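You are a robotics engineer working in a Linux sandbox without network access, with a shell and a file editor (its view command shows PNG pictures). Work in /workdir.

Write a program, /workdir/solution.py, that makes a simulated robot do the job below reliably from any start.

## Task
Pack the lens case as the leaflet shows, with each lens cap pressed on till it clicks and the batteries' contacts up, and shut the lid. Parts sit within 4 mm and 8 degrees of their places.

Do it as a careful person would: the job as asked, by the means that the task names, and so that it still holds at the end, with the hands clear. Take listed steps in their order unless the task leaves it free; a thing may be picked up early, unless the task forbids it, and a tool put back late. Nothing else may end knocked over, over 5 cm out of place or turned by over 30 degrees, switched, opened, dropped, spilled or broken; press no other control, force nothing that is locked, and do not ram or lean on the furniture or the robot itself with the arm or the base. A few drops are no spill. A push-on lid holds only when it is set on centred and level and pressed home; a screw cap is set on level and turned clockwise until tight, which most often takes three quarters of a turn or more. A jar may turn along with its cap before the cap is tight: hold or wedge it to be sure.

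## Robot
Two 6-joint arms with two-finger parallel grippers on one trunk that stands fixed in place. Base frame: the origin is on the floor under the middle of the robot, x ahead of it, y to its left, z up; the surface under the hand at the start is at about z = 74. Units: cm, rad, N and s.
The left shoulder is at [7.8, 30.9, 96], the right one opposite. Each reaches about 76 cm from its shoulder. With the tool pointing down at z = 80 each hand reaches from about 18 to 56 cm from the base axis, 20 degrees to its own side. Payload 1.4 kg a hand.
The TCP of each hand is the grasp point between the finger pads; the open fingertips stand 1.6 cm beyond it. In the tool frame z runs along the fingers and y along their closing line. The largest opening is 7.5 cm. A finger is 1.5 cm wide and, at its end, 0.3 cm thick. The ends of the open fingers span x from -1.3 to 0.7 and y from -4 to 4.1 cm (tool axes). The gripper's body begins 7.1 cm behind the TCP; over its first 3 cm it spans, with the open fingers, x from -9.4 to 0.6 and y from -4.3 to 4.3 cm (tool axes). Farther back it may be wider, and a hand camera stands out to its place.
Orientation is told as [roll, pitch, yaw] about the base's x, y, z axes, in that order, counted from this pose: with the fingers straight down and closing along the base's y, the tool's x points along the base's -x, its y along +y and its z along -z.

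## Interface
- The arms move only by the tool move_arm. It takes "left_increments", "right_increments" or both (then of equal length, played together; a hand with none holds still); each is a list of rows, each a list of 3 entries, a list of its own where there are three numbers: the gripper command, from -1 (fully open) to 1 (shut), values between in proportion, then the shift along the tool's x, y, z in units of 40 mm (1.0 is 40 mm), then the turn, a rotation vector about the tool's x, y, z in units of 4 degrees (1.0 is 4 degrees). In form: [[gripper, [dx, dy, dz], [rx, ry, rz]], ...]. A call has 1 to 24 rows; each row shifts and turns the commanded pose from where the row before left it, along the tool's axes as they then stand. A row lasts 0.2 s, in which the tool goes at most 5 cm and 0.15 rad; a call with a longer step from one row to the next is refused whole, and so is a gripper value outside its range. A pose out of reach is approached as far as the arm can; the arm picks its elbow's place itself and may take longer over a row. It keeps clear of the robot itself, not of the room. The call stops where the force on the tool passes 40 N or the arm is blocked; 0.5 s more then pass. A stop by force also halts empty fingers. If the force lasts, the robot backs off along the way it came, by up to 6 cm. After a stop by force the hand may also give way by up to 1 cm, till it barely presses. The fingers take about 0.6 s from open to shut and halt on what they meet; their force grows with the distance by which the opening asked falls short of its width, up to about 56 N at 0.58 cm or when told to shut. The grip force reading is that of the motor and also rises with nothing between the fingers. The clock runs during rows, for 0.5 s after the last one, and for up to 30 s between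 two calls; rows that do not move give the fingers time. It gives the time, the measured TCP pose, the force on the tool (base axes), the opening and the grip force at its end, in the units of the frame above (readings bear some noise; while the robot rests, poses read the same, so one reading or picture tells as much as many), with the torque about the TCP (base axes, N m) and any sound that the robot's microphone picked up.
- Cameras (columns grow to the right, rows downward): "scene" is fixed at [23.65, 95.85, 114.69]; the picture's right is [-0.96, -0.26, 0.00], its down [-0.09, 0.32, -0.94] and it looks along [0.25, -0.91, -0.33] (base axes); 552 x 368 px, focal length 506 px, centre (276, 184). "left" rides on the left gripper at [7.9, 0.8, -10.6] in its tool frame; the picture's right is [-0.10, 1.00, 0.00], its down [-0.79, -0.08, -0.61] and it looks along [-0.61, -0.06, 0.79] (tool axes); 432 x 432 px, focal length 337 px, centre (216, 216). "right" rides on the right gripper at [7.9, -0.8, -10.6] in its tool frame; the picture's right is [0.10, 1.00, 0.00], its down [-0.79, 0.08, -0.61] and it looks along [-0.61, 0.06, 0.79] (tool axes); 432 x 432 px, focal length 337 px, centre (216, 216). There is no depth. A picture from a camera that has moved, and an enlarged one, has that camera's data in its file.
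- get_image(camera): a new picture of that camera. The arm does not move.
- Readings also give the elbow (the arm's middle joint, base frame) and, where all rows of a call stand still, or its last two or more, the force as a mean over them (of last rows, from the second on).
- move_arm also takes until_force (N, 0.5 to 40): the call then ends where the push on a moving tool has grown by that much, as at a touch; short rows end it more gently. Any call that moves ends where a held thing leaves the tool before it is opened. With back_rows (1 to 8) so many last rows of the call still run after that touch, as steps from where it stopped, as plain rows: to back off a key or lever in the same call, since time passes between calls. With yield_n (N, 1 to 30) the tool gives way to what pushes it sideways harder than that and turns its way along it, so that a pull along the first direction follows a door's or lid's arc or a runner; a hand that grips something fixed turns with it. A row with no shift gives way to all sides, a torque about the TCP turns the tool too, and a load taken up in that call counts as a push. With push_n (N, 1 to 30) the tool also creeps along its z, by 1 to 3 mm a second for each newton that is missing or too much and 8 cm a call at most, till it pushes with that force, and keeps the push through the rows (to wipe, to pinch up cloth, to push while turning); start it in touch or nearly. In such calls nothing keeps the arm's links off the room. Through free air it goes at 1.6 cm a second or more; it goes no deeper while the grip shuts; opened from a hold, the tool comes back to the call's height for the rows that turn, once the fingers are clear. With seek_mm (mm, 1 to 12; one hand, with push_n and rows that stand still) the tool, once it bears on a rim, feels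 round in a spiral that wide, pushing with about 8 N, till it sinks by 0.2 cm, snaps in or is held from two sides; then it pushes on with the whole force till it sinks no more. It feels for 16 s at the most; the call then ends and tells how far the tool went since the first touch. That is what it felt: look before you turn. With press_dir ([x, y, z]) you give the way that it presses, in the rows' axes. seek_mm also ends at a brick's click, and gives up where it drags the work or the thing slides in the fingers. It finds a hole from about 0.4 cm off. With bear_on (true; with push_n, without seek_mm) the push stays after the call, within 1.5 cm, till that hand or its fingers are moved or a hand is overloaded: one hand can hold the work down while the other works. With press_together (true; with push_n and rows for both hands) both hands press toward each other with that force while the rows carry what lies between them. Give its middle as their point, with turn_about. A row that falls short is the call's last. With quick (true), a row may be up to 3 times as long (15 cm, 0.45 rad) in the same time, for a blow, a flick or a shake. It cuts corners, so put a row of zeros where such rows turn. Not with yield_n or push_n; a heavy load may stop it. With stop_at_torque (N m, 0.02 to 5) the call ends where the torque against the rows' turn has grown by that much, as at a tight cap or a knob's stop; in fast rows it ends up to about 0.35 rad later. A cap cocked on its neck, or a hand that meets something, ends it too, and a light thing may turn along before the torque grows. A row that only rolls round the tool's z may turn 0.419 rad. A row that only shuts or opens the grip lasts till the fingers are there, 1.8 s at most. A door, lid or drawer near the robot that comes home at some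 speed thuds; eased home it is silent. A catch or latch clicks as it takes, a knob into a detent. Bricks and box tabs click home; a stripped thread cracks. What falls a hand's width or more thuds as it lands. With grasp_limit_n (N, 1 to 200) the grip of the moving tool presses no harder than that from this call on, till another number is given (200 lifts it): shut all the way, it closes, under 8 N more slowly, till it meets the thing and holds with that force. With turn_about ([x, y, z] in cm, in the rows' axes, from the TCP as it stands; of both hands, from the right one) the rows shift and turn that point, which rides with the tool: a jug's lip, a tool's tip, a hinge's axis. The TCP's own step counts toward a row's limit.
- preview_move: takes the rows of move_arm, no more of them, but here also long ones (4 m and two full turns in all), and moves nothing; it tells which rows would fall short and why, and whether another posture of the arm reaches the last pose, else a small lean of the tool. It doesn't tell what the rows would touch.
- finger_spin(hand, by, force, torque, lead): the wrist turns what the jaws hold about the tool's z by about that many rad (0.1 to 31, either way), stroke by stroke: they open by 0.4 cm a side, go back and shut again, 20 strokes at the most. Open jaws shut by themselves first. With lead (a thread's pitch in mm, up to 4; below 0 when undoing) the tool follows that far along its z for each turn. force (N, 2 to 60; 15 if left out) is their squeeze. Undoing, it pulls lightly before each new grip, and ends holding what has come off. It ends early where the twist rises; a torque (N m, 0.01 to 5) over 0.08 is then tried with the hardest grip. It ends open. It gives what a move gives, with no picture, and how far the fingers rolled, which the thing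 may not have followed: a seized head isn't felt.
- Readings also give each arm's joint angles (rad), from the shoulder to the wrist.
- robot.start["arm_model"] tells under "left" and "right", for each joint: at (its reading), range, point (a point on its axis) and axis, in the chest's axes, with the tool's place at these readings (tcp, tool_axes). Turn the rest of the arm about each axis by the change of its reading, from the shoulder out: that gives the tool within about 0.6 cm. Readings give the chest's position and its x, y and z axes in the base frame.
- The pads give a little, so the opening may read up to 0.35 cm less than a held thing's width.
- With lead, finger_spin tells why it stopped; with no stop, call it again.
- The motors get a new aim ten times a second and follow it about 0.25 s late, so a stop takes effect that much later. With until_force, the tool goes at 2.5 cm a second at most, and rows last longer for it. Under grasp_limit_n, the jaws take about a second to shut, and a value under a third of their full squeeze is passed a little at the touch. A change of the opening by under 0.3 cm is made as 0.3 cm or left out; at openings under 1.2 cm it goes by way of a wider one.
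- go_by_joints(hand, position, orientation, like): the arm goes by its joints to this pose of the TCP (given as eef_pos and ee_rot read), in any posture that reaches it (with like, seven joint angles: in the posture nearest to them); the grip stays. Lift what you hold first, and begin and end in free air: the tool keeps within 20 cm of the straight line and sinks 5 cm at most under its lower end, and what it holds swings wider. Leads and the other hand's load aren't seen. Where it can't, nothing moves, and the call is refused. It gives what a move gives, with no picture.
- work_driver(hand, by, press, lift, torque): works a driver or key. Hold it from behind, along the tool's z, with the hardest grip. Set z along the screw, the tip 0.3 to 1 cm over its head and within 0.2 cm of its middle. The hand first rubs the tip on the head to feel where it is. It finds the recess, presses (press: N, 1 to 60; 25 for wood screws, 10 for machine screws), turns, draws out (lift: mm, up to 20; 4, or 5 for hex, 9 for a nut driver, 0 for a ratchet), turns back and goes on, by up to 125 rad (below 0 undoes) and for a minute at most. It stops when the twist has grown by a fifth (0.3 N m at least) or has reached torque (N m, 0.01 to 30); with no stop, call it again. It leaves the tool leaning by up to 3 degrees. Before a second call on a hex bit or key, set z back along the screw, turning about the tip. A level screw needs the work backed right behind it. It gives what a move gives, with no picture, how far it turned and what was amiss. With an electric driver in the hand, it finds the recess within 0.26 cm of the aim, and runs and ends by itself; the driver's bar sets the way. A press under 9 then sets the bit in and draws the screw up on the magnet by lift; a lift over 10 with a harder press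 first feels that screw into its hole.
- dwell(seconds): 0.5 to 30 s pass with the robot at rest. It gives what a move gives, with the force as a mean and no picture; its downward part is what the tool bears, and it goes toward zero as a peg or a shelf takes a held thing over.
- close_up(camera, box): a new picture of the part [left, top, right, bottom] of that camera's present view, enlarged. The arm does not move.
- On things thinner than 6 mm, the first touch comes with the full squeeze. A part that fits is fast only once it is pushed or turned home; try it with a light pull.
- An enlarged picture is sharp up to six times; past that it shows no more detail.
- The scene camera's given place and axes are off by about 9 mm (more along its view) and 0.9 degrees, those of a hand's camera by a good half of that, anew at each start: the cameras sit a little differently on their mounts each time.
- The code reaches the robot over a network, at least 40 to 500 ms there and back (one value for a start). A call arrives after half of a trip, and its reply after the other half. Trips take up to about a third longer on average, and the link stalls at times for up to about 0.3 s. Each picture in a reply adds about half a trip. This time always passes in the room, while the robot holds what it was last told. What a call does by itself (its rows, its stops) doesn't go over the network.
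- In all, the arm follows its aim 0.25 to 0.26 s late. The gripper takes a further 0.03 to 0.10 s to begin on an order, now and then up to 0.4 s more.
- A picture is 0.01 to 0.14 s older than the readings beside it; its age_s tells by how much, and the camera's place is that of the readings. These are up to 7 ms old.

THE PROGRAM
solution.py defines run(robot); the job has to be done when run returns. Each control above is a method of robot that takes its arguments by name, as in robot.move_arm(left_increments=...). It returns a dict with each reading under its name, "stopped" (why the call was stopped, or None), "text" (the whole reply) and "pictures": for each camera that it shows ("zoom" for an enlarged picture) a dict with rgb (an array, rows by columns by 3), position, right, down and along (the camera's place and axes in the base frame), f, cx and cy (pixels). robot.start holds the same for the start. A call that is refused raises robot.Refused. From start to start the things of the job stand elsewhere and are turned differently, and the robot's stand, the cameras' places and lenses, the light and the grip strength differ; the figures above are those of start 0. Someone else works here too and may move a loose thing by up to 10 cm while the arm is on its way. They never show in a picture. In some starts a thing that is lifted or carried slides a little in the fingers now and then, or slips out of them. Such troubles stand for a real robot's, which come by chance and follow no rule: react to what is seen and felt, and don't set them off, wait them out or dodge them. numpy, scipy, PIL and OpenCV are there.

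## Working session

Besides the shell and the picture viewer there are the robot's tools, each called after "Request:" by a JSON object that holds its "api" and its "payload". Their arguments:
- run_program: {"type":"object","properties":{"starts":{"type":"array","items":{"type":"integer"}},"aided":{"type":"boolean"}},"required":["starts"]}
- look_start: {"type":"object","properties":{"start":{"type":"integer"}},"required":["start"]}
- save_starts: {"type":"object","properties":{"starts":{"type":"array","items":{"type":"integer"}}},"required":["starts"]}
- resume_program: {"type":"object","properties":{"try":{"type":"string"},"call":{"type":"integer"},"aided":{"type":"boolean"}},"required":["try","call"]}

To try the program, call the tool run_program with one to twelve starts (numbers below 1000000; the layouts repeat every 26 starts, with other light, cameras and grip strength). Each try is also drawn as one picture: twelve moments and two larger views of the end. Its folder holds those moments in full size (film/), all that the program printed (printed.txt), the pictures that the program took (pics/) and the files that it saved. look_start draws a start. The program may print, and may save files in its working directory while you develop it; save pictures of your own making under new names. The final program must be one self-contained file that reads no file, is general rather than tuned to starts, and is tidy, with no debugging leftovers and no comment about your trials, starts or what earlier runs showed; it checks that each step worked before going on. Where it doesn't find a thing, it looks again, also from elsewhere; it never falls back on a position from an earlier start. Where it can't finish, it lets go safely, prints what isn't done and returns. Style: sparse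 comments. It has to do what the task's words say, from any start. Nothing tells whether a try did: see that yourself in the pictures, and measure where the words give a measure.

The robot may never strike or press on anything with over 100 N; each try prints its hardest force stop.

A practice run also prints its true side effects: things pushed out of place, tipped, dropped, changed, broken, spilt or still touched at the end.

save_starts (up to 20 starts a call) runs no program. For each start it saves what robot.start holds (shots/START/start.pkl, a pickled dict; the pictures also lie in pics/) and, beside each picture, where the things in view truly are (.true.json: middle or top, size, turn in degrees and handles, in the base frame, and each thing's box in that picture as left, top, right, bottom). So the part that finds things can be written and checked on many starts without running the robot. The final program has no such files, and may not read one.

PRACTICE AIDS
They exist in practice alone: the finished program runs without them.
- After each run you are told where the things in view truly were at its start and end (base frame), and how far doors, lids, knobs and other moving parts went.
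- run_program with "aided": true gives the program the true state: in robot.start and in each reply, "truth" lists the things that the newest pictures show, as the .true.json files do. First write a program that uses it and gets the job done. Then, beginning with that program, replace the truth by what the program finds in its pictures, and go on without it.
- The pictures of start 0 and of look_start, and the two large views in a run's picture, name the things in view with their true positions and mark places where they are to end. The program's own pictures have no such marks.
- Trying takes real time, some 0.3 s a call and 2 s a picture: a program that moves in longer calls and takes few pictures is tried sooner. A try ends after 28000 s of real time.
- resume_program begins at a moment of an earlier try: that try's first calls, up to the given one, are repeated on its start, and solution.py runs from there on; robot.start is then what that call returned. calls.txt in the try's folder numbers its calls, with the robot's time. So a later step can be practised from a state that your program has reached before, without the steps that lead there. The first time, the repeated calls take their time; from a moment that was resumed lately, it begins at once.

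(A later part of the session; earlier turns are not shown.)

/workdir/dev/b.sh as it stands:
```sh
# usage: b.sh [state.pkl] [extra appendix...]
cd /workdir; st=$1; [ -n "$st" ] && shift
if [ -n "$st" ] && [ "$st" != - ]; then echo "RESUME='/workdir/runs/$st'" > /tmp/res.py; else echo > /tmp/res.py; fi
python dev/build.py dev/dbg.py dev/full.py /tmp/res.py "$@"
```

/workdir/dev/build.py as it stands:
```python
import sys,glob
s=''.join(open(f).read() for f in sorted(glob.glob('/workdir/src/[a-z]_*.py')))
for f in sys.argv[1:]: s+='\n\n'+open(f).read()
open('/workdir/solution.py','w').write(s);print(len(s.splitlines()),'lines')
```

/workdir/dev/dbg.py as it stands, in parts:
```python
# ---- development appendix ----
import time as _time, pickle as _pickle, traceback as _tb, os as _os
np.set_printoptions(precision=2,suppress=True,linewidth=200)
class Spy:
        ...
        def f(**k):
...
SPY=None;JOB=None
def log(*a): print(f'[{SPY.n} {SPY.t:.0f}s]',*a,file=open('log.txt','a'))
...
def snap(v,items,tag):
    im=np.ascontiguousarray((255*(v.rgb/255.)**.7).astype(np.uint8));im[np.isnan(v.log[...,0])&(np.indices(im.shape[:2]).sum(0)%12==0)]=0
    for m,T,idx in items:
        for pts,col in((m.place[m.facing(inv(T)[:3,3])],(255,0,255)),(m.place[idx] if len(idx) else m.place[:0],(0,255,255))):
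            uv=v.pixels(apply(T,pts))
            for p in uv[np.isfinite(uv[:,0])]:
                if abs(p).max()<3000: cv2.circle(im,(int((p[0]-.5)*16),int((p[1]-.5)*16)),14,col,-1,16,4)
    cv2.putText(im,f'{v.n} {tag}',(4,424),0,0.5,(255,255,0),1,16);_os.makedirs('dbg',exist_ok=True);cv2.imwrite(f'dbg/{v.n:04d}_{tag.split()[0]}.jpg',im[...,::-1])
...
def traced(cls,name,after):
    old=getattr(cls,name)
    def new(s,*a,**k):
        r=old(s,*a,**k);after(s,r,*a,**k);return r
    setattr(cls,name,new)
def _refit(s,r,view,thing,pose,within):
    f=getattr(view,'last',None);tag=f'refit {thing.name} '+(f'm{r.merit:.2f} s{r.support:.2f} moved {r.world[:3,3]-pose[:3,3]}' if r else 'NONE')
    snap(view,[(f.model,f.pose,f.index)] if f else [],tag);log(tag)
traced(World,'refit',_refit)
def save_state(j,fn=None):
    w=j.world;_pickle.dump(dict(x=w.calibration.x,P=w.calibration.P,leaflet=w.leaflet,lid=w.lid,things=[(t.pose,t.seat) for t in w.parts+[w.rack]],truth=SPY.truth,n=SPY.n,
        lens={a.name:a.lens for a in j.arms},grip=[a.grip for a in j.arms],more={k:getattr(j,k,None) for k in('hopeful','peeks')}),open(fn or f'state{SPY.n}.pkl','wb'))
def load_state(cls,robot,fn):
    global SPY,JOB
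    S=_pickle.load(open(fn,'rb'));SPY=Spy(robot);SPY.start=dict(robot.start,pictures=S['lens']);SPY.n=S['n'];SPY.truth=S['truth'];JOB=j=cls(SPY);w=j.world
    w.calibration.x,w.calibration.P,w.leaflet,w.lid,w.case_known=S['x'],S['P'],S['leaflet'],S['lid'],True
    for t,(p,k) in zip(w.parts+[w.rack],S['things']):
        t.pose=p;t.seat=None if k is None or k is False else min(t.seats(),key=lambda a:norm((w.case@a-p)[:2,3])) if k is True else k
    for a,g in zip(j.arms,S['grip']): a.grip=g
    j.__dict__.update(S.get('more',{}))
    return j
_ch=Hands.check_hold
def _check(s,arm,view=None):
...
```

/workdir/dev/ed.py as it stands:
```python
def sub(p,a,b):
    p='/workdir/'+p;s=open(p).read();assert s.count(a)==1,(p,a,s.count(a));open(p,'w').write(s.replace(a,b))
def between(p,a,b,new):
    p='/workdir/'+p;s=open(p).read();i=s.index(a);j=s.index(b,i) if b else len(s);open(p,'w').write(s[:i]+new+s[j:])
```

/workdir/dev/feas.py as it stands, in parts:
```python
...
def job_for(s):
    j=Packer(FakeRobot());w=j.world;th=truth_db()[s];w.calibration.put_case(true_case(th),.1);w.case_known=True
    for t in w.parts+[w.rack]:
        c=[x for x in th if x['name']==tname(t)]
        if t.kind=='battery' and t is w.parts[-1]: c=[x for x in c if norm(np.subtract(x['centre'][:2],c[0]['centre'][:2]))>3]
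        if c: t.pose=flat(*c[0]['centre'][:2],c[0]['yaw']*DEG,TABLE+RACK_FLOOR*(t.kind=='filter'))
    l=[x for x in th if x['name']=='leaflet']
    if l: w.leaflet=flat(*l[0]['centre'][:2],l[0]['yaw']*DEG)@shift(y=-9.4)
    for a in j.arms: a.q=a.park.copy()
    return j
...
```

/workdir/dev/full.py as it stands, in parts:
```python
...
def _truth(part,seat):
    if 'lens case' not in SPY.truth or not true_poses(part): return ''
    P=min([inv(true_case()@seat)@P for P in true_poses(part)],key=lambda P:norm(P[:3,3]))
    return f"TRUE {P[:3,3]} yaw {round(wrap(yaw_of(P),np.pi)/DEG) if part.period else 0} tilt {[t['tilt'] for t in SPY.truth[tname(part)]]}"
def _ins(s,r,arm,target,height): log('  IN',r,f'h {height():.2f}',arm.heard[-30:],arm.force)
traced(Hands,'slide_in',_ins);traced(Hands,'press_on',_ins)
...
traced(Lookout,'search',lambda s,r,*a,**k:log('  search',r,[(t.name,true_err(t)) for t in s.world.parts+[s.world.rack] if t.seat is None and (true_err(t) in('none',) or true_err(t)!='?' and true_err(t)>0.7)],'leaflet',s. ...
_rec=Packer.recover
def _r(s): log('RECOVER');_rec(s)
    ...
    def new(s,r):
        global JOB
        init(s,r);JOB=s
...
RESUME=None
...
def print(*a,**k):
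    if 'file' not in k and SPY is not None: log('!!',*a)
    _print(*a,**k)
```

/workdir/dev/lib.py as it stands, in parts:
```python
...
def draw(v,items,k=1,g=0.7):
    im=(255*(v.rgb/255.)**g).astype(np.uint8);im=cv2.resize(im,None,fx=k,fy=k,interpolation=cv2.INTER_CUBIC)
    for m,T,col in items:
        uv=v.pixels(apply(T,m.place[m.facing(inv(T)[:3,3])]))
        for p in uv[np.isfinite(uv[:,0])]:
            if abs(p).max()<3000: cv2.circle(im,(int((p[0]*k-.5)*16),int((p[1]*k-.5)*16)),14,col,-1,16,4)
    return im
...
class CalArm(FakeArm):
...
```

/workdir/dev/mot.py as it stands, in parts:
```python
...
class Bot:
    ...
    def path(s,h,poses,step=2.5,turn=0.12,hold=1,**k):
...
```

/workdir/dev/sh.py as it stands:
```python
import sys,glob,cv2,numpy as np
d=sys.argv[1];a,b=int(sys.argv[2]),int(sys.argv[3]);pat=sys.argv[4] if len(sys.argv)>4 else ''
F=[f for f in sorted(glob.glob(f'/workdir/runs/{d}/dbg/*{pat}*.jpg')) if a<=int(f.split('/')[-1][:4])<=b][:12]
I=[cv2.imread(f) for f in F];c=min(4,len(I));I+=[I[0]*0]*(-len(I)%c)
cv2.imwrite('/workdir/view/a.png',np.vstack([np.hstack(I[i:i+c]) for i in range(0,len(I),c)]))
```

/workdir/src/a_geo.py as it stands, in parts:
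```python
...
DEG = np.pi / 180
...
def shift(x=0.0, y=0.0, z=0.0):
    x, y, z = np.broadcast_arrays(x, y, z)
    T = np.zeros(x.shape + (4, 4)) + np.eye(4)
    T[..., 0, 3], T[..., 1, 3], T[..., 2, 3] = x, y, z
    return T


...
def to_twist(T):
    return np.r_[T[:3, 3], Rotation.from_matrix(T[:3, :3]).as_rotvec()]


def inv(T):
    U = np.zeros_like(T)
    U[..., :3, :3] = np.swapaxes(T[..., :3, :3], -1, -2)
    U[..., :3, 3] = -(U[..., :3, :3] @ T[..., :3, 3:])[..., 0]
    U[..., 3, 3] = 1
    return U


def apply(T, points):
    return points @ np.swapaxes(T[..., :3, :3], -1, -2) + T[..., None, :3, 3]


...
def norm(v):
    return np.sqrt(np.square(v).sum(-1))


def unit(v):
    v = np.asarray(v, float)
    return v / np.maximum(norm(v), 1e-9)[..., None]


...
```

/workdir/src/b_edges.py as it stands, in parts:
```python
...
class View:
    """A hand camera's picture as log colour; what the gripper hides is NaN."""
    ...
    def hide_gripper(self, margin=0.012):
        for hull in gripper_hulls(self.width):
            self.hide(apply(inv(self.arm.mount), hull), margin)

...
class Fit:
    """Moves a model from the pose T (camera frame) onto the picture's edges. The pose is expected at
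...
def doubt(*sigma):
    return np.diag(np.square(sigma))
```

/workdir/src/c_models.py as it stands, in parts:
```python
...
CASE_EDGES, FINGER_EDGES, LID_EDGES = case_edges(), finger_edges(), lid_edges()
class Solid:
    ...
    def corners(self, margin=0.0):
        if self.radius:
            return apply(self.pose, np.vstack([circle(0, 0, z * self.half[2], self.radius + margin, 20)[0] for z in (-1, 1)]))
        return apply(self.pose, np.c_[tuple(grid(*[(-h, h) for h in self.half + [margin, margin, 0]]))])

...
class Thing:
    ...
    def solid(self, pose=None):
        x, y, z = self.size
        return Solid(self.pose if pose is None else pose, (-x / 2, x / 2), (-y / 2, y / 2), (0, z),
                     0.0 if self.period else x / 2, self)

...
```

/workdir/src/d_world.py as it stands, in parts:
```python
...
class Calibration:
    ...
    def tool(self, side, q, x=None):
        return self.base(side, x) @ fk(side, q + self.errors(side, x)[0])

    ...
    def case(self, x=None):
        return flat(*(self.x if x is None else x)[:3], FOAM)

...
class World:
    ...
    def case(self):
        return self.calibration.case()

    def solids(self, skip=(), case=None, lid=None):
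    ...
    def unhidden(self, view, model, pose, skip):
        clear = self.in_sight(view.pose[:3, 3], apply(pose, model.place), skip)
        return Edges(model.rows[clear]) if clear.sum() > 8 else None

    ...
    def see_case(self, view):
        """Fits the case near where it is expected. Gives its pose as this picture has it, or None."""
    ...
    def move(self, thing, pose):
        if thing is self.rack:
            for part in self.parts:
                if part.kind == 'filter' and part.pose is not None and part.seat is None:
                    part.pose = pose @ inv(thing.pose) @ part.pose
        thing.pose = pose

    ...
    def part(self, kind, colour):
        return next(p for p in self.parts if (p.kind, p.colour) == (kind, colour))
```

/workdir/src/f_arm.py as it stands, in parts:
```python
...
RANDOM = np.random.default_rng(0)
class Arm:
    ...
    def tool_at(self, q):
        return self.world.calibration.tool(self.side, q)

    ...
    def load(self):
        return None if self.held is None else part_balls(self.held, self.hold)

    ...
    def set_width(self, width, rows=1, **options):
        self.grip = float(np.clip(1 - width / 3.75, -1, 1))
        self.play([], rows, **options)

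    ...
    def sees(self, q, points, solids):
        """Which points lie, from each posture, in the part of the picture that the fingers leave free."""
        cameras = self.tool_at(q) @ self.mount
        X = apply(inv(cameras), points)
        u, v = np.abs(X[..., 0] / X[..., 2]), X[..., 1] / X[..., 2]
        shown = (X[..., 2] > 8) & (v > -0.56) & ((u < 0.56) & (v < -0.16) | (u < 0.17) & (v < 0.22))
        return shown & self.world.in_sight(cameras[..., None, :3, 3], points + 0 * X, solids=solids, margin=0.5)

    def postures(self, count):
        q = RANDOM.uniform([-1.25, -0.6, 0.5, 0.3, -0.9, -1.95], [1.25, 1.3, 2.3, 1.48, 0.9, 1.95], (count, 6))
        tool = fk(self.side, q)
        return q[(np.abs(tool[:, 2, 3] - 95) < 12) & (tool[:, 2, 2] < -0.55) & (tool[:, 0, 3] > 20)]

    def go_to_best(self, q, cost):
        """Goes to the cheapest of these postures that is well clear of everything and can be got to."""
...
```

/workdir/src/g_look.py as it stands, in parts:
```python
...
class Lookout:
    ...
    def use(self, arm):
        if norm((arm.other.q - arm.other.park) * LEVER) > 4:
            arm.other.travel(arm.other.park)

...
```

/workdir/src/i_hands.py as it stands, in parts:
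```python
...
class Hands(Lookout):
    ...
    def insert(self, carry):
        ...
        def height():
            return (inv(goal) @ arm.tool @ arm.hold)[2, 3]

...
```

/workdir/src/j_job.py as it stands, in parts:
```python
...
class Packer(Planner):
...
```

```bash
cd /workdir; grep -v "hold\|sight" runs/025_start2/log.txt | cut -c1-170 | head -48; ls runs/025_start2/dbg | grep refit | tr '\n' ' '; python dev/sh.py 025_start2 0 220 refit
```

```text
[66 96s]   search True [] leaflet True
[66 96s] MOVE lid right 65 0.7 [  9.   -17.6    1.57   0.3    0.3    0.2    0.58  -1.57]
[76 148s]   lid 65.9 [65.9]
[76 148s] MOVE yellow cap right tilt 0 cost 2.9 from [ 34.01 -31.93] err 0.22 aside [ 32.8  -36.04]
[79 157s] refit yellow cap NONE
[79 157s] !! the yellow cap is not where it was
[79 157s] RECOVER
[87 167s] refit yellow cap m0.97 s0.98 moved [-0.11  0.13  0.18]
[87 167s]   search True [] leaflet True
[87 167s] MOVE yellow cap right tilt 0 cost 3.2 from [ 34.  -31.9] err 0.2 aside [26.64  0.33]
[90 172s] refit yellow cap NONE
[90 172s] !! the yellow cap is not where it was
[90 172s] RECOVER
[98 183s] refit yellow cap m0.82 s0.83 moved [-0.14 -0.1   0.13]
[98 183s]   search True [] leaflet True
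[98 183s] MOVE yellow cap right tilt 0 cost 3.0 from [ 33.95 -31.76] err 0.12 aside [ 33.89 -36.17]
[101 188s] refit yellow cap NONE
[101 188s] !! the yellow cap is not where it was
[101 188s] RECOVER
[109 200s] refit yellow cap m0.94 s0.95 moved [0.1  0.24 0.13]
[109 200s]   search True [] leaflet True
[109 200s] MOVE battery right tilt 16 cost 4.0 from [ 59.36 -36.31] err 0.28 aside [ 52.34 -45.69]
[112 206s] refit battery m0.97 s1.00 moved [0.11 0.2  0.13]
[128 227s] refit battery m0.96 s0.97 moved [-0.06 -0.07  0.08]
[128 227s] MOVE lid right 108 0.7 [  9.   -17.6    1.57   0.3    0.3    0.2    0.58  -1.57]
[138 247s]   lid 108.0 [108.0]
[138 247s] MOVE yellow lens right tilt 8 cost 1.1 from [29.32 12.39] err 0.27 SEAT
[141 254s] refit yellow lens m0.77 s0.88 moved [ 0.02 -0.04  0.26]
[156 275s]   IN True h 0.15  [-2.1 -0.2  0. ]
[160 280s] MOVE white lens left tilt 24 cost 2.0 from [34.15 22.93] err 0.22 SEAT
[164 292s] refit white lens m0.87 s0.91 moved [-0.09 -0.05  0.21]
[178 313s]   IN False h 2.92  [ 0.7 -2.4  3.3]
[188 324s]   IN False h 2.63  [ 1.4 -1.9  2.8]
[199 337s]   IN True h 0.18  [ 0.8 -0.4  2.7]
[203 341s] MOVE green lens left tilt 32 cost 2.7 from [55.29 29.79] err 0.19 SEAT
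[206 349s] refit green lens m0.81 s0.92 moved [0.12 0.06 0.21]
[227 377s]   IN True h 0.00  [ 3.8 -3.1  1.7]
[231 381s] MOVE red lens left tilt 0 cost 3.3 from [32.58 31.7 ] err 0.48 aside [30.87 20.96]
[234 388s] refit red lens m0.79 s0.89 moved [0.12 0.17 0.18]
[247 407s] refit red lens m0.74 s0.88 moved [ 0.   -0.    0.21]
[247 407s] MOVE red lens right tilt 24 cost 2.2 from [30.8  21.18] err 0.36 SEAT
[252 418s] refit red lens m0.73 s0.83 moved [-0.03 -0.14  0.12]
[272 445s]   IN True h 0.14  [1.1 1.5 3.2]
[276 449s] MOVE green cap right tilt 0 cost 1.2 from [ 27.15 -15.05] err 0.13 SEAT
[279 455s] refit green cap m0.84 s0.87 moved [-0.15  0.05  0.03]
[294 479s] TEXT heard: snap
[294 479s]   IN True h -0.05 heard: snap [-1.6 -0.6 11.3]
[298 484s] MOVE white cap right tilt 0 cost 1.3 from [ 48.45 -39.36] err 0.3 SEAT
0079_refit.jpg 0087_refit.jpg 0090_refit.jpg 0098_refit.jpg 0101_refit.jpg 0109_refit.jpg 0112_refit.jpg 0128_refit.jpg 0141_refit.jpg 0164_refit.jpg 0206_refit.jpg 0234_refit.jpg 0247_refit.jpg 0252_refit.jpg 0279_refit.jpg 0302_refit.jpg 0328_refit.jpg 
```

View /workdir/view/a.png

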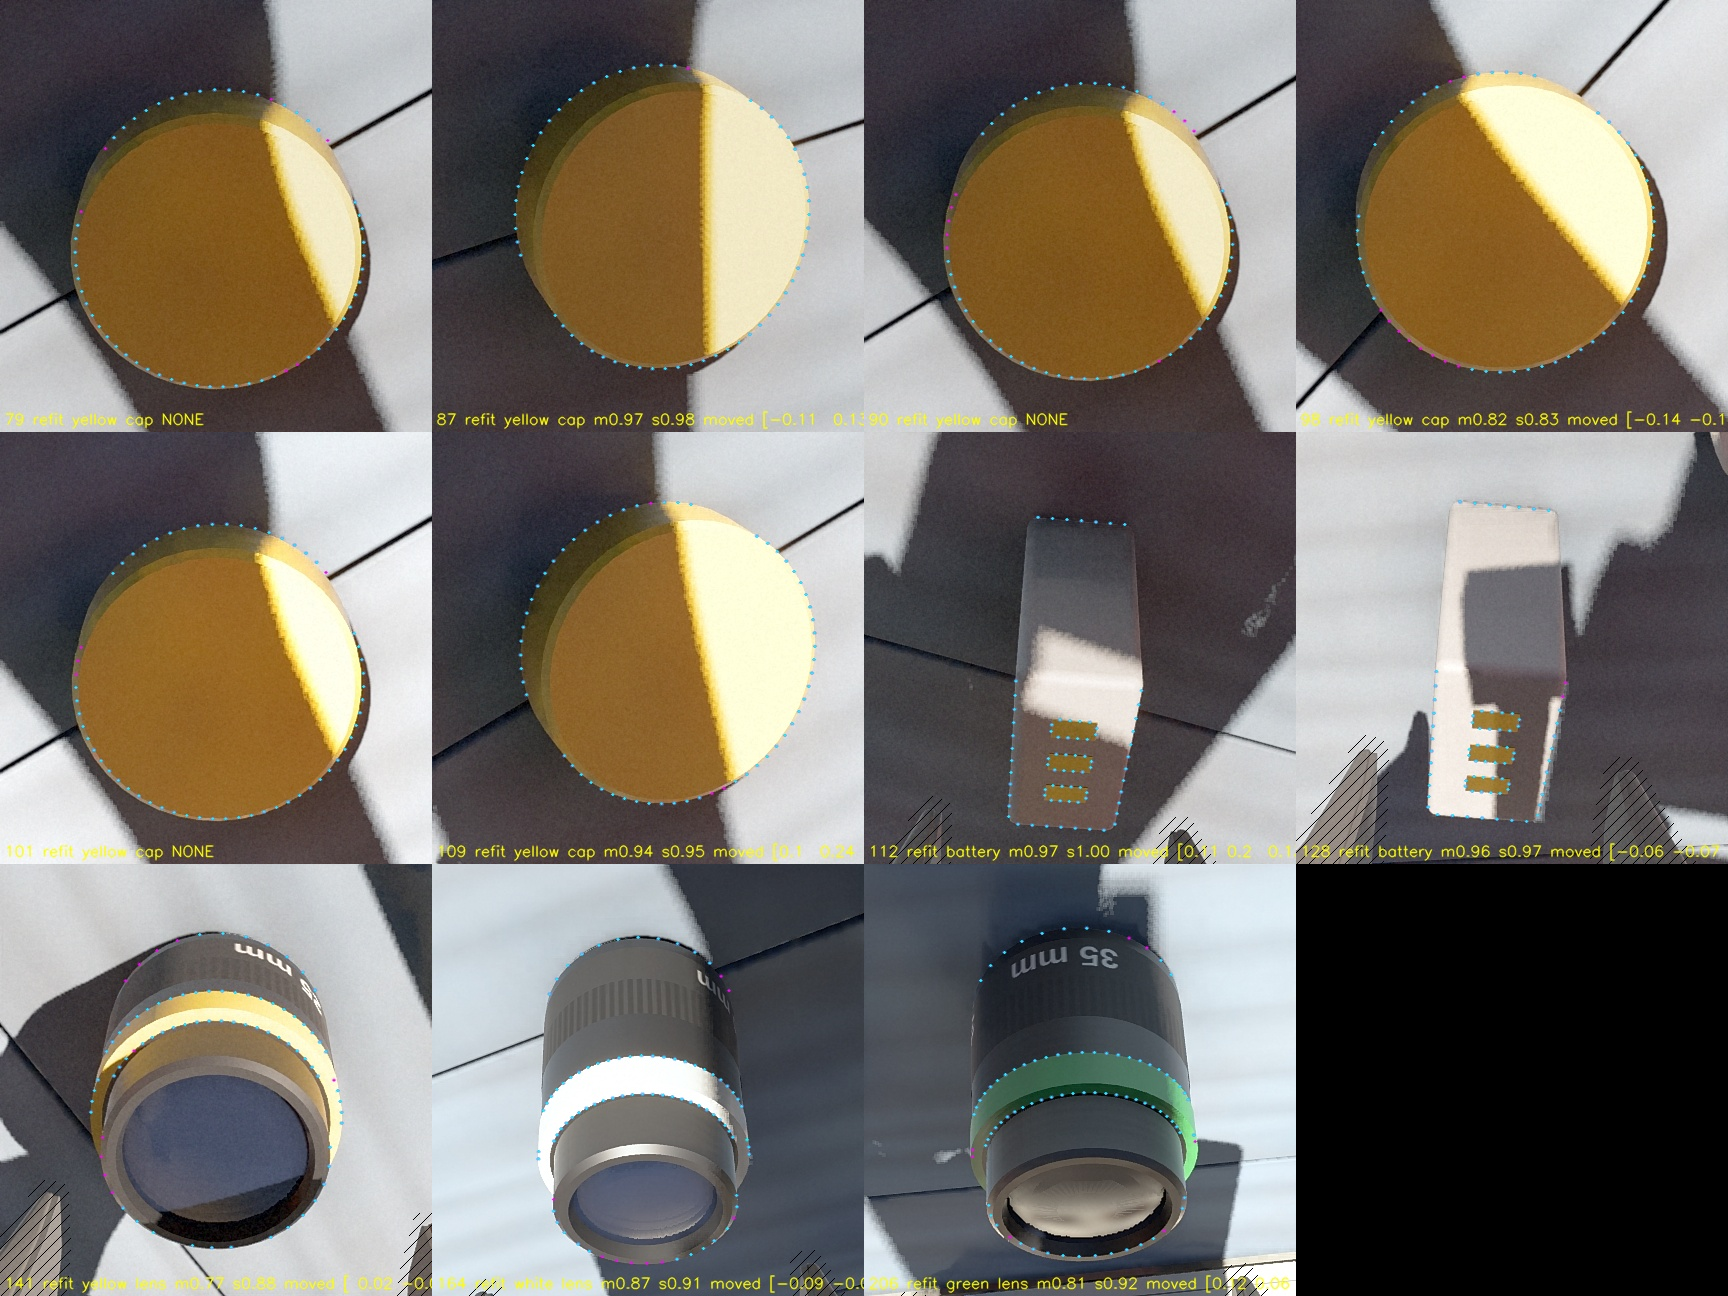

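```bash
cd /workdir; python - <<'E'
import sys;sys.path.insert(0,'dev')
from ed import *
between('dev/dbg.py','_ch=Hands.check_hold',None,'''def dump(v,tag,**k):
    _os.makedirs('views',exist_ok=True);w=JOB.world
    _pickle.dump(dict(png=cv2.imencode('.jpg',v.rgb,[cv2.IMWRITE_JPEG_QUALITY,97,cv2.IMWRITE_JPEG_SAMPLING_FACTOR,0x111111])[1],f=v.f,centre=v.centre,q=v.q,width=v.width,side=v.arm.side,x=w.calibration.x.copy(),truth=SPY.now,known=SPY.truth,things=[(t.pose,t.seat) for t in w.parts+[w.rack]],lid=w.lid,**k),open(f'views/{v.n:04d}_{tag}.pkl','wb'))
_ch=Hands.check_hold
def _check(s,arm,view=None):
    old=arm.hold;view=view or s.view(arm,arm.held.solid(arm.tool@arm.hold).corners(0.6));r=_ch(s,arm,view);f=view.last;new=arm.hold
    snap(view,[(f.model,f.pose,f.index)],f'hold s{f.support:.2f} n{f.count}');dump(view,'hold',part=arm.held.name,first=arm.first_hold,old=old,new=new)
    d=to_twist(shift(z=-1.1)@new@inv(arm.first_hold)@shift(z=1.1))
    log(f'  hold s{f.support:.2f} n{f.count} w{arm.width} shift',d[:3],'turn',d[3:]/DEG);return r
Hands.check_hold=_check
_sc=World.see_case
def _see(s,view):
    r=_sc(s,view)
    if s.table is not None: dump(view,'case',case=r)
    return r
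World.see_case=_see
''')
sub('dev/full.py','_rec=Packer.recover','''def _seat(s,r,arm,part):
    view,poses,scores=r;k=scores.argmax();seated=s.world.case@part.seat;d=(inv(seated)@poses[k])[:3,3]
    snap(view,[(part.close,inv(view.pose)@poses[k],[])],f'seat {scores[k]:.2f}');dump(view,'seat',part=part.name,seat=part.seat)
    log(f'  seat {scores[k]:.2f}',d,_truth(part,part.seat))
traced(Hands,'check_seat',_seat)
traced(World,'measure_table',lambda s,r,v:log('  table',s.table.ravel(),'cal',s.calibration.x[3:]*np.tile([57.3]*6+[1,1,1,57.3,57.3,57.3]*2,2)))
_rec=Packer.recover''')
sub('dev/full.py',"arm.heard[-30:],arm.force))","arm.heard[-30:],arm.force))") if 0 else None
sub('dev/full.py',"def _ins(s,r,arm,target,height): log('  IN',r,f'h {height():.2f}',arm.heard[-30:],arm.force)","def _ins(s,r,arm,target,height): log('  IN',r,f'h {height():.2f}',arm.force,_truth(arm.held,s.move.seat))")
sub('dev/dbg.py',"snap(view,[(f.model,f.pose,f.index)] if f else [],tag);log(tag)","snap(view,[(f.model,f.pose,f.index)] if f else [],tag);log(' ',tag);dump(view,'refit',part=thing.name,pose=pose,within=within)")
sub('dev/dbg.py','''        new={}
''','''        new={}
        if x.get('truth'): print(_json.dumps([s.n,s.t,[{k:t[k] for k in('name','centre','yaw','tilt','foot_top_z','now') if k in t} for t in x['truth']]]),file=open('truth.jsonl','a'))
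''')
sub('dev/dbg.py','import time as _time,','import json as _json, time as _time,')
sub('dev/dbg.py','leaflet=w.leaflet,lid=w.lid,','leaflet=w.leaflet,lid=w.lid,table=w.table,')
sub('dev/dbg.py',"    for t,(p,k) in zip(","    w.table=S.get('table',np.array([[25.,-40],[70,40]]))\n    for t,(p,k) in zip(")
sub('dev/feas.py',"    for a in j.arms: a.q","    C=np.vstack([x.corners() for x in w.solids(('lid','leaflet'))])[:,:2];w.table=np.array([C.min(0),C.max(0)]);w.table[0,0]=25 if s in(6,8,9,15,17,18,19,21,23,25) else 30 if s in(3,10,20) else 20\n    for a in j.arms: a.q")
E
cat > dev/x7.py <<'E'
def run(robot):
    j=load_state(Packer,robot,RESUME);w=j.world
    try:
        parts=[p for p in w.parts if p.seat is not None and not(p.kind=='lens' and w.part('cap',p.colour).seat is not None)]
        for arm in j.arms:
            j.use(arm);arm.set_width(7.5,3)
            for el in (0.15,0.45,0.7,0.95,1.1):
                points=apply(w.case,CASE_EDGES.place[::5]);q=arm.postures(20000);q=q[arm.sees(q,points.mean(0)[None],[])[:,0]]
                ray=(arm.tool_at(q)@arm.mount)[:,:3,3]-points.mean(0);shown=arm.sees(q,points,w.solids(('case',))).mean(1)
                if not arm.go_to_best(q,6*(1-shown)+np.abs(norm(ray)-21)/3+np.abs(np.arccos(unit(ray)[:,2])-el)*10): continue
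                r=w.see_case(j.view(arm));log(el,r is not None)
                if r is None: continue
                todo=[p for p in parts if arm.sees(arm.q[None],p.solid(r@p.seat).corners()[-4:],[]).mean()>0.7]
                for k in RANDOM.permutation(len(todo))[:4]:
                    p=todo[k];dump(j.view(arm,p.solid(r@p.seat).corners(0.3)),'cal',part=p.name,seat=p.seat,case=r)
    except Exception: _tb.print_exc(file=_sys.stdout)
E
bash dev/b.sh 025_start3/state435.pkl dev/x7.py
```

```text
2133 lines
```

Request:
{"api": "resume_program", "payload": {"try": "025_start3", "call": 435, "aided": true}}

```text
start 3: the program ran to its end; ended at 799 s after 42 calls; force stops 0; side effects: none; picture: runs/026_start3/film.png
truly, at the start (base frame, cm): lens case middle [49.5, -6.2, 75.9], turned -83.0 degrees; red-ringed lens middle [54.7, 16.9, 76.4], turned -73.0 degrees; yellow-ringed lens middle [44.4, 42.1, 76.6], turned -91.0 degrees; green-ringed lens middle [39.7, 30.7, 76.7], turned 96.0 degrees; white-ringed lens middle [46.1, 21.9, 76.9], turned 140.0 degrees; orange filter middle [58.5, 26.3, 77.1], turned -73.0 degrees; blue filter middle [56.0, 34.3, 77.1], turned -73.0 degrees; grey filter middle [57.3, 30.3, 77.1], turned -73.0 degrees; camera battery middle [40.3, -37.9, 76.6], turned -8.0 degrees; camera battery middle [41.4, -25.9, 76.6], turned -177.0 degrees; red lens cap middle [64.6, -43.3, 74.7], turned 179.0 degrees; yellow lens cap middle [70.2, -25.2, 74.7], turned -78.0 degrees; green lens cap middle [56.1, -34.7, 74.7], turned 12.0 degrees; white lens cap middle [47.6, -45.0, 74.7], turned -123.0 degrees; lens case lid middle [65.3, -4.3, 85.5], turned to 108.0 degrees (shut 0.0, open 108.0); filter rack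 middle [57.3, 30.3, 75.0], turned -73.0 degrees
truly, at the end (base frame, cm): lens case middle [49.6, -6.2, 75.9], turned -83.0 degrees; red-ringed lens middle [53.8, 5.0, 77.2], turned -66.0 degrees; yellow-ringed lens middle [54.6, -2.3, 77.4], turned -141.0 degrees; green-ringed lens middle [55.6, -9.4, 77.5], turned 14.0 degrees; white-ringed lens middle [56.3, -16.7, 77.7], turned 92.0 degrees; orange filter middle [58.5, 26.3, 77.1], turned -73.0 degrees; blue filter middle [56.0, 34.3, 77.1], turned -73.0 degrees; grey filter middle [57.3, 30.3, 77.1], turned -73.0 degrees; camera battery middle [40.3, -37.9, 76.6], turned -8.0 degrees; camera battery middle [41.4, -25.9, 76.6], turned -177.0 degrees; red lens cap middle [64.6, -43.3, 74.7], turned 179.0 degrees; yellow lens cap middle [70.2, -25.2, 74.7], turned -78.0 degrees; green lens cap middle [56.1, -34.7, 74.7], turned 12.0 degrees; white lens cap middle [47.6, -45.0, 74.7], turned -123.0 degrees; lens case lid middle [65.3, -4.4, 85.5], turned to 108.0 degrees (shut 0.0, open 108.0); filter rack middle [57.3, 30.3, 75.0], turned -73.0 degrees
truly, parts that move: lens case lid turns from 0 (shut) to 108 (open) degrees: 108 at the start, 108 to 108 on the way, 108 at the end
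```

```bash
cd /workdir; ls runs | tail -2; bash dev/b.sh 025_start3/state685.pkl dev/x7.py
```

```text
025_start3
026_start3
2133 lines
```

Request:
{"api": "resume_program", "payload": {"try": "025_start3", "call": 685, "aided": true}}

```text
start 3: the program ran to its end; ended at 1259 s after 62 calls; force stops 0; side effects: none; picture: runs/027_start3/film.png
truly, at the start (base frame, cm): lens case middle [49.5, -6.2, 75.9], turned -83.0 degrees; red-ringed lens middle [54.7, 16.9, 76.4], turned -73.0 degrees; yellow-ringed lens middle [44.4, 42.1, 76.6], turned -91.0 degrees; green-ringed lens middle [39.7, 30.7, 76.7], turned 96.0 degrees; white-ringed lens middle [46.1, 21.9, 76.9], turned 140.0 degrees; orange filter middle [58.5, 26.3, 77.1], turned -73.0 degrees; blue filter middle [56.0, 34.3, 77.1], turned -73.0 degrees; grey filter middle [57.3, 30.3, 77.1], turned -73.0 degrees; camera battery middle [40.3, -37.9, 76.6], turned -8.0 degrees; camera battery middle [41.4, -25.9, 76.6], turned -177.0 degrees; red lens cap middle [64.6, -43.3, 74.7], turned 179.0 degrees; yellow lens cap middle [70.2, -25.2, 74.7], turned -78.0 degrees; green lens cap middle [56.1, -34.7, 74.7], turned 12.0 degrees; white lens cap middle [47.6, -45.0, 74.7], turned -123.0 degrees; lens case lid middle [65.3, -4.3, 85.5], turned to 108.0 degrees (shut 0.0, open 108.0); filter rack middle [57.3, 30.3, 75.0], turned -73.0 degrees
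truly, at the end (base frame, cm): lens case middle [49.6, -6.2, 75.9], turned -83.0 degrees; red-ringed lens middle [53.7, 5.0, 77.2], turned -66.0 degrees; yellow-ringed lens middle [54.5, -2.2, 77.4], turned -139.0 degrees; green-ringed lens middle [55.4, -9.4, 77.5], turned 14.0 degrees; white-ringed lens middle [56.2, -16.7, 77.7], turned 92.0 degrees; orange filter middle [45.8, 4.9, 77.3], turned -83.0 degrees; blue filter middle [46.2, 0.9, 77.3], turned -84.0 degrees; grey filter middle [46.7, -3.1, 77.3], turned -83.0 degrees; camera battery middle [48.0, -16.3, 78.6], turned 97.0 degrees; camera battery middle [47.3, -10.0, 77.4], turned -84.0 degrees; red lens cap middle [53.7, 5.0, 79.2], turned -121.0 degrees; yellow lens cap middle [54.5, -2.2, 79.6], turned -141.0 degrees; green lens cap middle [55.4, -9.4, 79.9], turned 91.0 degrees; white lens cap middle [56.2, -16.7, 80.2], turned -43.0 degrees; filter rack middle [57.3, 30.3, 75.0], turned -73.0 degrees; lens case lid middle [65.3, -4.4, 85.5], turned to 108.0 degrees (shut 0.0, open 108.0)
truly, parts that move: lens case lid turns from 0 (shut) to 108 (open) degrees: 108 at the start, 108 to 108 on the way, 108 at the end
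```

```bash
cd /workdir; python - <<'E'
import json
last=None
for l in open('runs/027_start3/truth.jsonl'):
    n,t,T=json.loads(l);b=[(x['centre'],x['tilt']) for x in T if x['name']=='camera battery']
    if b!=last: print(n,t,b)
    last=b
E
grep -n "^68[0-9]\|^67[89]" runs/025_start3/trace.txt; ls runs/026_start3/views runs/027_start3/views | tr '\n' ' '; cat runs/027_start3/log.txt
```

```text
0 0 [([48.0, -16.3, 78.6], 49), ([47.3, -10.0, 77.4], 0)]
499:678 1177.5 right 3 at [47.63 -9.93 83.56] off [-0.12 -0.08 -0.11] F [-2.1 -1.2 -0.4] w 2.15 {}
500:679 1178.5 right 1 at [47.82 -9.82 83.54] off [ 0.1   0.05 -0.11] F [-2.2 -1.8  0. ] w 2.15 {}
501:680 1181.2 right 10 at [47.8  -9.8  81.75] off [0.06 0.06 0.32] F [-0.8  0.3  0.3] w 2.15 {}
502:681 1183.6 right 8 at [47.76 -9.81 80.04] off [0.03 0.04 0.51] F [0.5 0.1 3.1] w 2.15 {}
503:682 1185.1 right 2 at [47.75 -9.76 80.12] off [-0.01  0.05  0.28] F [6.8 4.  0.6] w 2.15 {}
504:683 1186.3 right 2 at [47.72 -9.77 80.07] off [-0.04  0.04  0.23] F [ 1.3 -0.1  1. ] w 3.15 {}
505:684 1188.1 right 5 at [47.66 -9.85 83.36] off [-0.07 -0.07 -0.71] F [-1.1  0.1 -0.6] w 3.15 {}
506:686 1193.6 right 20 at [ 20.09 -43.01 105.75] off [ 0.19 -0.09  0.14] F [ 1.5 -0.3 -0.1] w 3.15 {}
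507:687 1195.4 left 3 at [ 19.42  43.47 105.94] off [-0.05 -0.15 -0.09] F [ 0.1 -0.8  0.2] w 7.5 {}
508:688 1199.9 left 18 at [62.65 13.98 93.71] off [-0.19 -0.55  0.67] F [-2.8 -0.4 -0.2] w 7.5 {}
509:689 1201.7 left 5 at [63.64 12.48 92.13] off [-0.17  0.04  0.03] F [-3.1  0.2 -0.3] w 7.5 {}
runs/026_start3/views: 0440_case.pkl 0441_cal.pkl 0443_case.pkl 0444_cal.pkl 0446_case.pkl 0447_cal.pkl 0449_case.pkl 0450_cal.pkl 0451_cal.pkl 0453_case.pkl 0454_cal.pkl 0459_case.pkl 0462_case.pkl 0463_cal.pkl 0465_case.pkl 0466_cal.pkl 0467_cal.pkl 0469_case.pkl 0470_cal.pkl 0471_cal.pkl 0473_case.pkl 0474_cal.pkl 0475_cal.pkl 0476_cal.pkl 0477_cal.pkl  runs/027_start3/views: 0689_case.pkl 0690_cal.pkl 0691_cal.pkl 0692_cal.pkl 0693_cal.pkl 0695_case.pkl 0696_cal.pkl 0697_cal.pkl 0698_cal.pkl 0700_case.pkl 0701_cal.pkl 0702_cal.pkl 0703_cal.pkl 0704_cal.pkl 0706_case.pkl 0707_cal.pkl 0708_cal.pkl 0709_cal.pkl 0711_case.pkl 0712_cal.pkl 0713_cal.pkl 0714_cal.pkl 0715_cal.pkl 0719_case.pkl 0720_cal.pkl 0721_cal.pkl 0722_cal.pkl 0723_cal.pkl 0725_case.pkl 0726_cal.pkl 0727_cal.pkl 0728_cal.pkl 0729_cal.pkl 0731_case.pkl 0732_cal.pkl 0733_cal.pkl 0734_cal.pkl 0735_cal.pkl 0737_case.pkl 0738_cal.pkl 0739_cal.pkl 0740_cal.pkl 0741_cal.pkl 0743_case.pkl 0744_cal.pkl 0745_cal.pkl 0746_cal.pkl 0747_cal.pkl [689 1199s] 0.15 True
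[695 1204s] 0.45 True
[700 1212s] 0.7 True
[706 1217s] 0.95 True
[711 1222s] 1.1 True
[719 1236s] 0.15 True
[725 1240s] 0.45 True
[731 1247s] 0.7 True
[737 1251s] 0.95 True
[743 1256s] 1.1 True
```

```bash
cd /workdir/dev; cat >> lib.py <<'E'
def load_view(fn):
    d=pickle.load(open(fn,'rb'));w=World();w.calibration.x=d['x'];w.case_known=True;w.lid=d['lid']
    for t,(p,k) in zip(w.parts+[w.rack],d['things']): t.pose,t.seat=p,k
    a=CalArm('left' if d['side']>0 else 'right',w.calibration);a.q=d['q'];a.width=d['width'];rgb=cv2.imdecode(d['png'],1)
    v=View(dict(f=d['f'],cx=d['centre'][0],cy=d['centre'][1],rgb=rgb),a);v.rgb=rgb;v.hide_gripper();v.n=int(fn.split('/')[-1][:4])
    d['thing']=next((t for t in w.parts+[w.rack] if t.name==d.get('part') and (t.kind!='battery' or 'seat' not in d or np.array_equal(t.seat,d['seat']))),None)
    return d,w,v
def tile(ims,c=4,fn='a'):
    ims=list(ims);c=min(c,len(ims));ims+=[ims[0]*0]*(-len(ims)%c);cv2.imwrite(f'/workdir/view/{fn}.png',np.vstack([np.hstack(ims[i:i+c]) for i in range(0,len(ims),c)])[...,::-1])
E
cat > cal1.py <<'E'
from lib import *
ims=[]
for fn in sorted(glob.glob('/workdir/runs/02[67]_start3/views/*cal.pkl')):
    d,w,v=load_view(fn);p=d['thing'];P=d['case']@d['seat'];m=w.unhidden(v,p.close,P,(p,w.part('lens',p.colour)) if p.kind=='cap' else (p,))
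    if m is None: continue
    f=Fit(v,m,inv(v.pose)@P,(0.3,0.15,0.08,0.05),doubt(.5,.5,.5,.003,.003,.02 if p.period else .001));e=(inv(P)@f.world)[:3,3];ray=(inv(P)@v.pose)[:3,3]-[0,0,p.size[2]]
    print(v.n,p.name.ljust(14),'s%.2f n%d'%(f.support,f.count),'err',e.round(2),'along %.2f'%(e@unit(ray)),'dist %.0f'%norm(ray),'el %.0f'%np.degrees(np.arccos(unit(ray)[2])),'sd',np.sqrt(np.diag(f.doubt))[:3].round(2))
    if p.kind=='lens': ims.append(draw(v,[(m,f.pose,(255,0,255))]))
tile(ims[:12])
E
python cal1.py | sort -k2,3 -s
```

```text
746 battery        s0.11 n6 err [0.06 0.06 0.07] along -0.05 dist 41 el 74 sd [0.46 0.11 0.14]
732 battery        s0.95 n52 err [0.2  0.12 0.01] along -0.17 dist 24 el 50 sd [0.11 0.04 0.09]
703 blue filter    s1.00 n58 err [ 0.08 -0.02  0.08] along 0.12 dist 25 el 52 sd [0.04 0.01 0.03]
712 blue filter    s0.98 n53 err [ 0.11 -0.04  0.13] along 0.15 dist 26 el 68 sd [0.06 0.01 0.03]
723 blue filter    s1.00 n51 err [0.11 0.   0.17] along 0.20 dist 20 el 21 sd [0.02 0.01 0.04]
727 blue filter    s1.00 n60 err [ 0.09 -0.02  0.1 ] along 0.07 dist 19 el 20 sd [0.02 0.01 0.04]
741 blue filter    s1.00 n64 err [ 0.07 -0.02  0.15] along 0.09 dist 16 el 45 sd [0.03 0.04 0.04]
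747 blue filter    s0.94 n59 err [ 0.   -0.01  0.16] along 0.07 dist 25 el 63 sd [0.06 0.03 0.03]
693 green cap      s0.97 n30 err [-0.04 -0.08  0.13] along 0.14 dist 23 el 12 sd [0.01 0.01 0.05]
697 green cap      s1.00 n48 err [-0.01 -0.02  0.13] along 0.11 dist 25 el 43 sd [0.02 0.02 0.03]
707 green cap      s1.00 n50 err [-0.06 -0.06  0.13] along 0.03 dist 16 el 54 sd [0.03 0.01 0.02]
735 green cap      s1.00 n61 err [-0.04 -0.02  0.14] along 0.11 dist 27 el 57 sd [0.03 0.02 0.03]
745 green cap      s1.00 n53 err [-0.15 -0.04  0.19] along 0.20 dist 38 el 73 sd [0.08 0.04 0.03]
471 green lens     s0.82 n61 err [-0.12 -0.19  0.32] along 0.34 dist 34 el 66 sd [0.04 0.08 0.05]
477 green lens     s0.83 n45 err [-0.03  0.12  0.14] along 0.08 dist 35 el 70 sd [0.11 0.02 0.05]
698 grey filter    s1.00 n42 err [ 0.13  0.15 -0.24] along -0.28 dist 20 el 18 sd [0.02 0.03 0.06]
704 grey filter    s1.00 n58 err [0.05 0.01 0.05] along 0.07 dist 22 el 45 sd [0.04 0.01 0.03]
715 grey filter    s0.98 n57 err [ 0.17 -0.01  0.18] along 0.23 dist 23 el 64 sd [0.05 0.01 0.02]
720 grey filter    s1.00 n58 err [0.07 0.02 0.2 ] along 0.21 dist 19 el 10 sd [0.02 0.01 0.04]
728 grey filter    s1.00 n60 err [ 0.05 -0.    0.15] along 0.10 dist 21 el 30 sd [0.03 0.01 0.04]
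738 grey filter    s0.98 n63 err [ 0.02 -0.01  0.15] along 0.09 dist 18 el 51 sd [0.04 0.04 0.04]
744 grey filter    s0.89 n56 err [-0.04  0.01  0.15] along 0.10 dist 29 el 66 sd [0.07 0.03 0.03]
692 orange filter  s0.98 n59 err [-0.05  0.03 -0.02] along -0.04 dist 27 el 32 sd [0.03 0.02 0.05]
701 orange filter  s0.98 n57 err [0.05 0.07 0.11] along 0.09 dist 28 el 57 sd [0.05 0.01 0.03]
713 orange filter  s0.96 n49 err [0.18 0.08 0.2 ] along 0.23 dist 30 el 71 sd [0.07 0.01 0.02]
729 orange filter  s1.00 n30 err [0.04 0.08 0.07] along 0.06 dist 18 el 9 sd [0.02 0.02 0.05]
739 orange filter  s1.00 n58 err [-0.01 -0.06  0.37] along 0.32 dist 15 el 41 sd [0.02 0.05 0.05]
691 red cap        s0.91 n39 err [ 0.07 -0.11  0.07] along 0.11 dist 27 el 31 sd [0.03 0.01 0.06]
709 red cap        s1.00 n35 err [-0.06 -0.05  0.16] along 0.00 dist 29 el 70 sd [0.1  0.01 0.03]
722 red cap        s1.00 n57 err [ 0.08 -0.05  0.11] along 0.15 dist 23 el 34 sd [0.02 0.01 0.03]
733 red cap        s1.00 n27 err [ 0.11 -0.01  0.1 ] along 0.07 dist 21 el 42 sd [0.03 0.06 0.08]
441 red lens       s0.94 n29 err [ 0.24 -0.05  0.52] along 0.57 dist 22 el 28 sd [0.04 0.02 0.11]
451 red lens       s0.68 n15 err [-0.    0.02  0.16] along 0.03 dist 30 el 77 sd [0.24 0.07 0.06]
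475 red lens       s0.74 n34 err [ 0.25  0.   -0.05] along -0.24 dist 22 el 55 sd [0.06 0.02 0.04]
467 white lens     s0.97 n71 err [-0.23 -0.15  0.3 ] along 0.39 dist 35 el 59 sd [0.05 0.03 0.04]
476 white lens     s0.96 n46 err [-0.36 -0.01  0.3 ] along 0.43 dist 42 el 74 sd [0.12 0.02 0.04]
690 yellow cap     s0.88 n51 err [ 0.17 -0.26  0.47] along 0.54 dist 24 el 17 sd [0.01 0.01 0.04]
696 yellow cap     s1.00 n60 err [ 0.03 -0.08  0.15] along 0.16 dist 23 el 37 sd [0.01 0.02 0.03]
702 yellow cap     s0.96 n45 err [-0.04 -0.09  0.13] along 0.10 dist 23 el 51 sd [0.03 0.02 0.03]
708 yellow cap     s1.00 n53 err [-0.01 -0.11  0.17] along 0.07 dist 22 el 64 sd [0.04 0.01 0.02]
714 yellow cap     s1.00 n37 err [ 0.09 -0.14  0.26] along 0.22 dist 24 el 67 sd [0.05 0.02 0.02]
721 yellow cap     s0.84 n42 err [ 0.13 -0.38  0.46] along 0.58 dist 20 el 22 sd [0.01 0.01 0.04]
726 yellow cap     s0.98 n49 err [ 0.09 -0.06  0.06] along 0.03 dist 22 el 39 sd [0.03 0.02 0.04]
734 yellow cap     s1.00 n53 err [ 0.05 -0.06  0.11] along 0.08 dist 23 el 49 sd [0.02 0.02 0.02]
740 yellow cap     s1.00 n60 err [ 0.02 -0.09  0.17] along 0.14 dist 23 el 62 sd [0.02 0.03 0.02]
444 yellow lens    s0.92 n68 err [ 0.16 -0.13  0.36] along 0.40 dist 23 el 41 sd [0.02 0.02 0.04]
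447 yellow lens    s0.88 n64 err [ 0.14 -0.16  0.31] along 0.34 dist 26 el 53 sd [0.02 0.04 0.04]
450 yellow lens    s0.78 n38 err [ 0.26 -0.12  0.24] along 0.34 dist 23 el 74 sd [0.06 0.04 0.02]
454 yellow lens    s0.73 n41 err [ 0.35 -0.1   0.32] along 0.46 dist 24 el 65 sd [0.08 0.04 0.05]
463 yellow lens    s0.89 n63 err [ 0.16 -0.19  0.38] along 0.43 dist 24 el 45 sd [0.02 0.03 0.04]
466 yellow lens    s0.89 n67 err [-0.01 -0.14  0.32] along 0.31 dist 26 el 46 sd [0.03 0.03 0.04]
470 yellow lens    s0.91 n63 err [ 0.08 -0.26  0.31] along 0.35 dist 32 el 64 sd [0.02 0.07 0.04]
474 yellow lens    s0.74 n46 err [-0.14 -0.    0.26] along 0.24 dist 28 el 64 sd [0.08 0.02 0.05]
```

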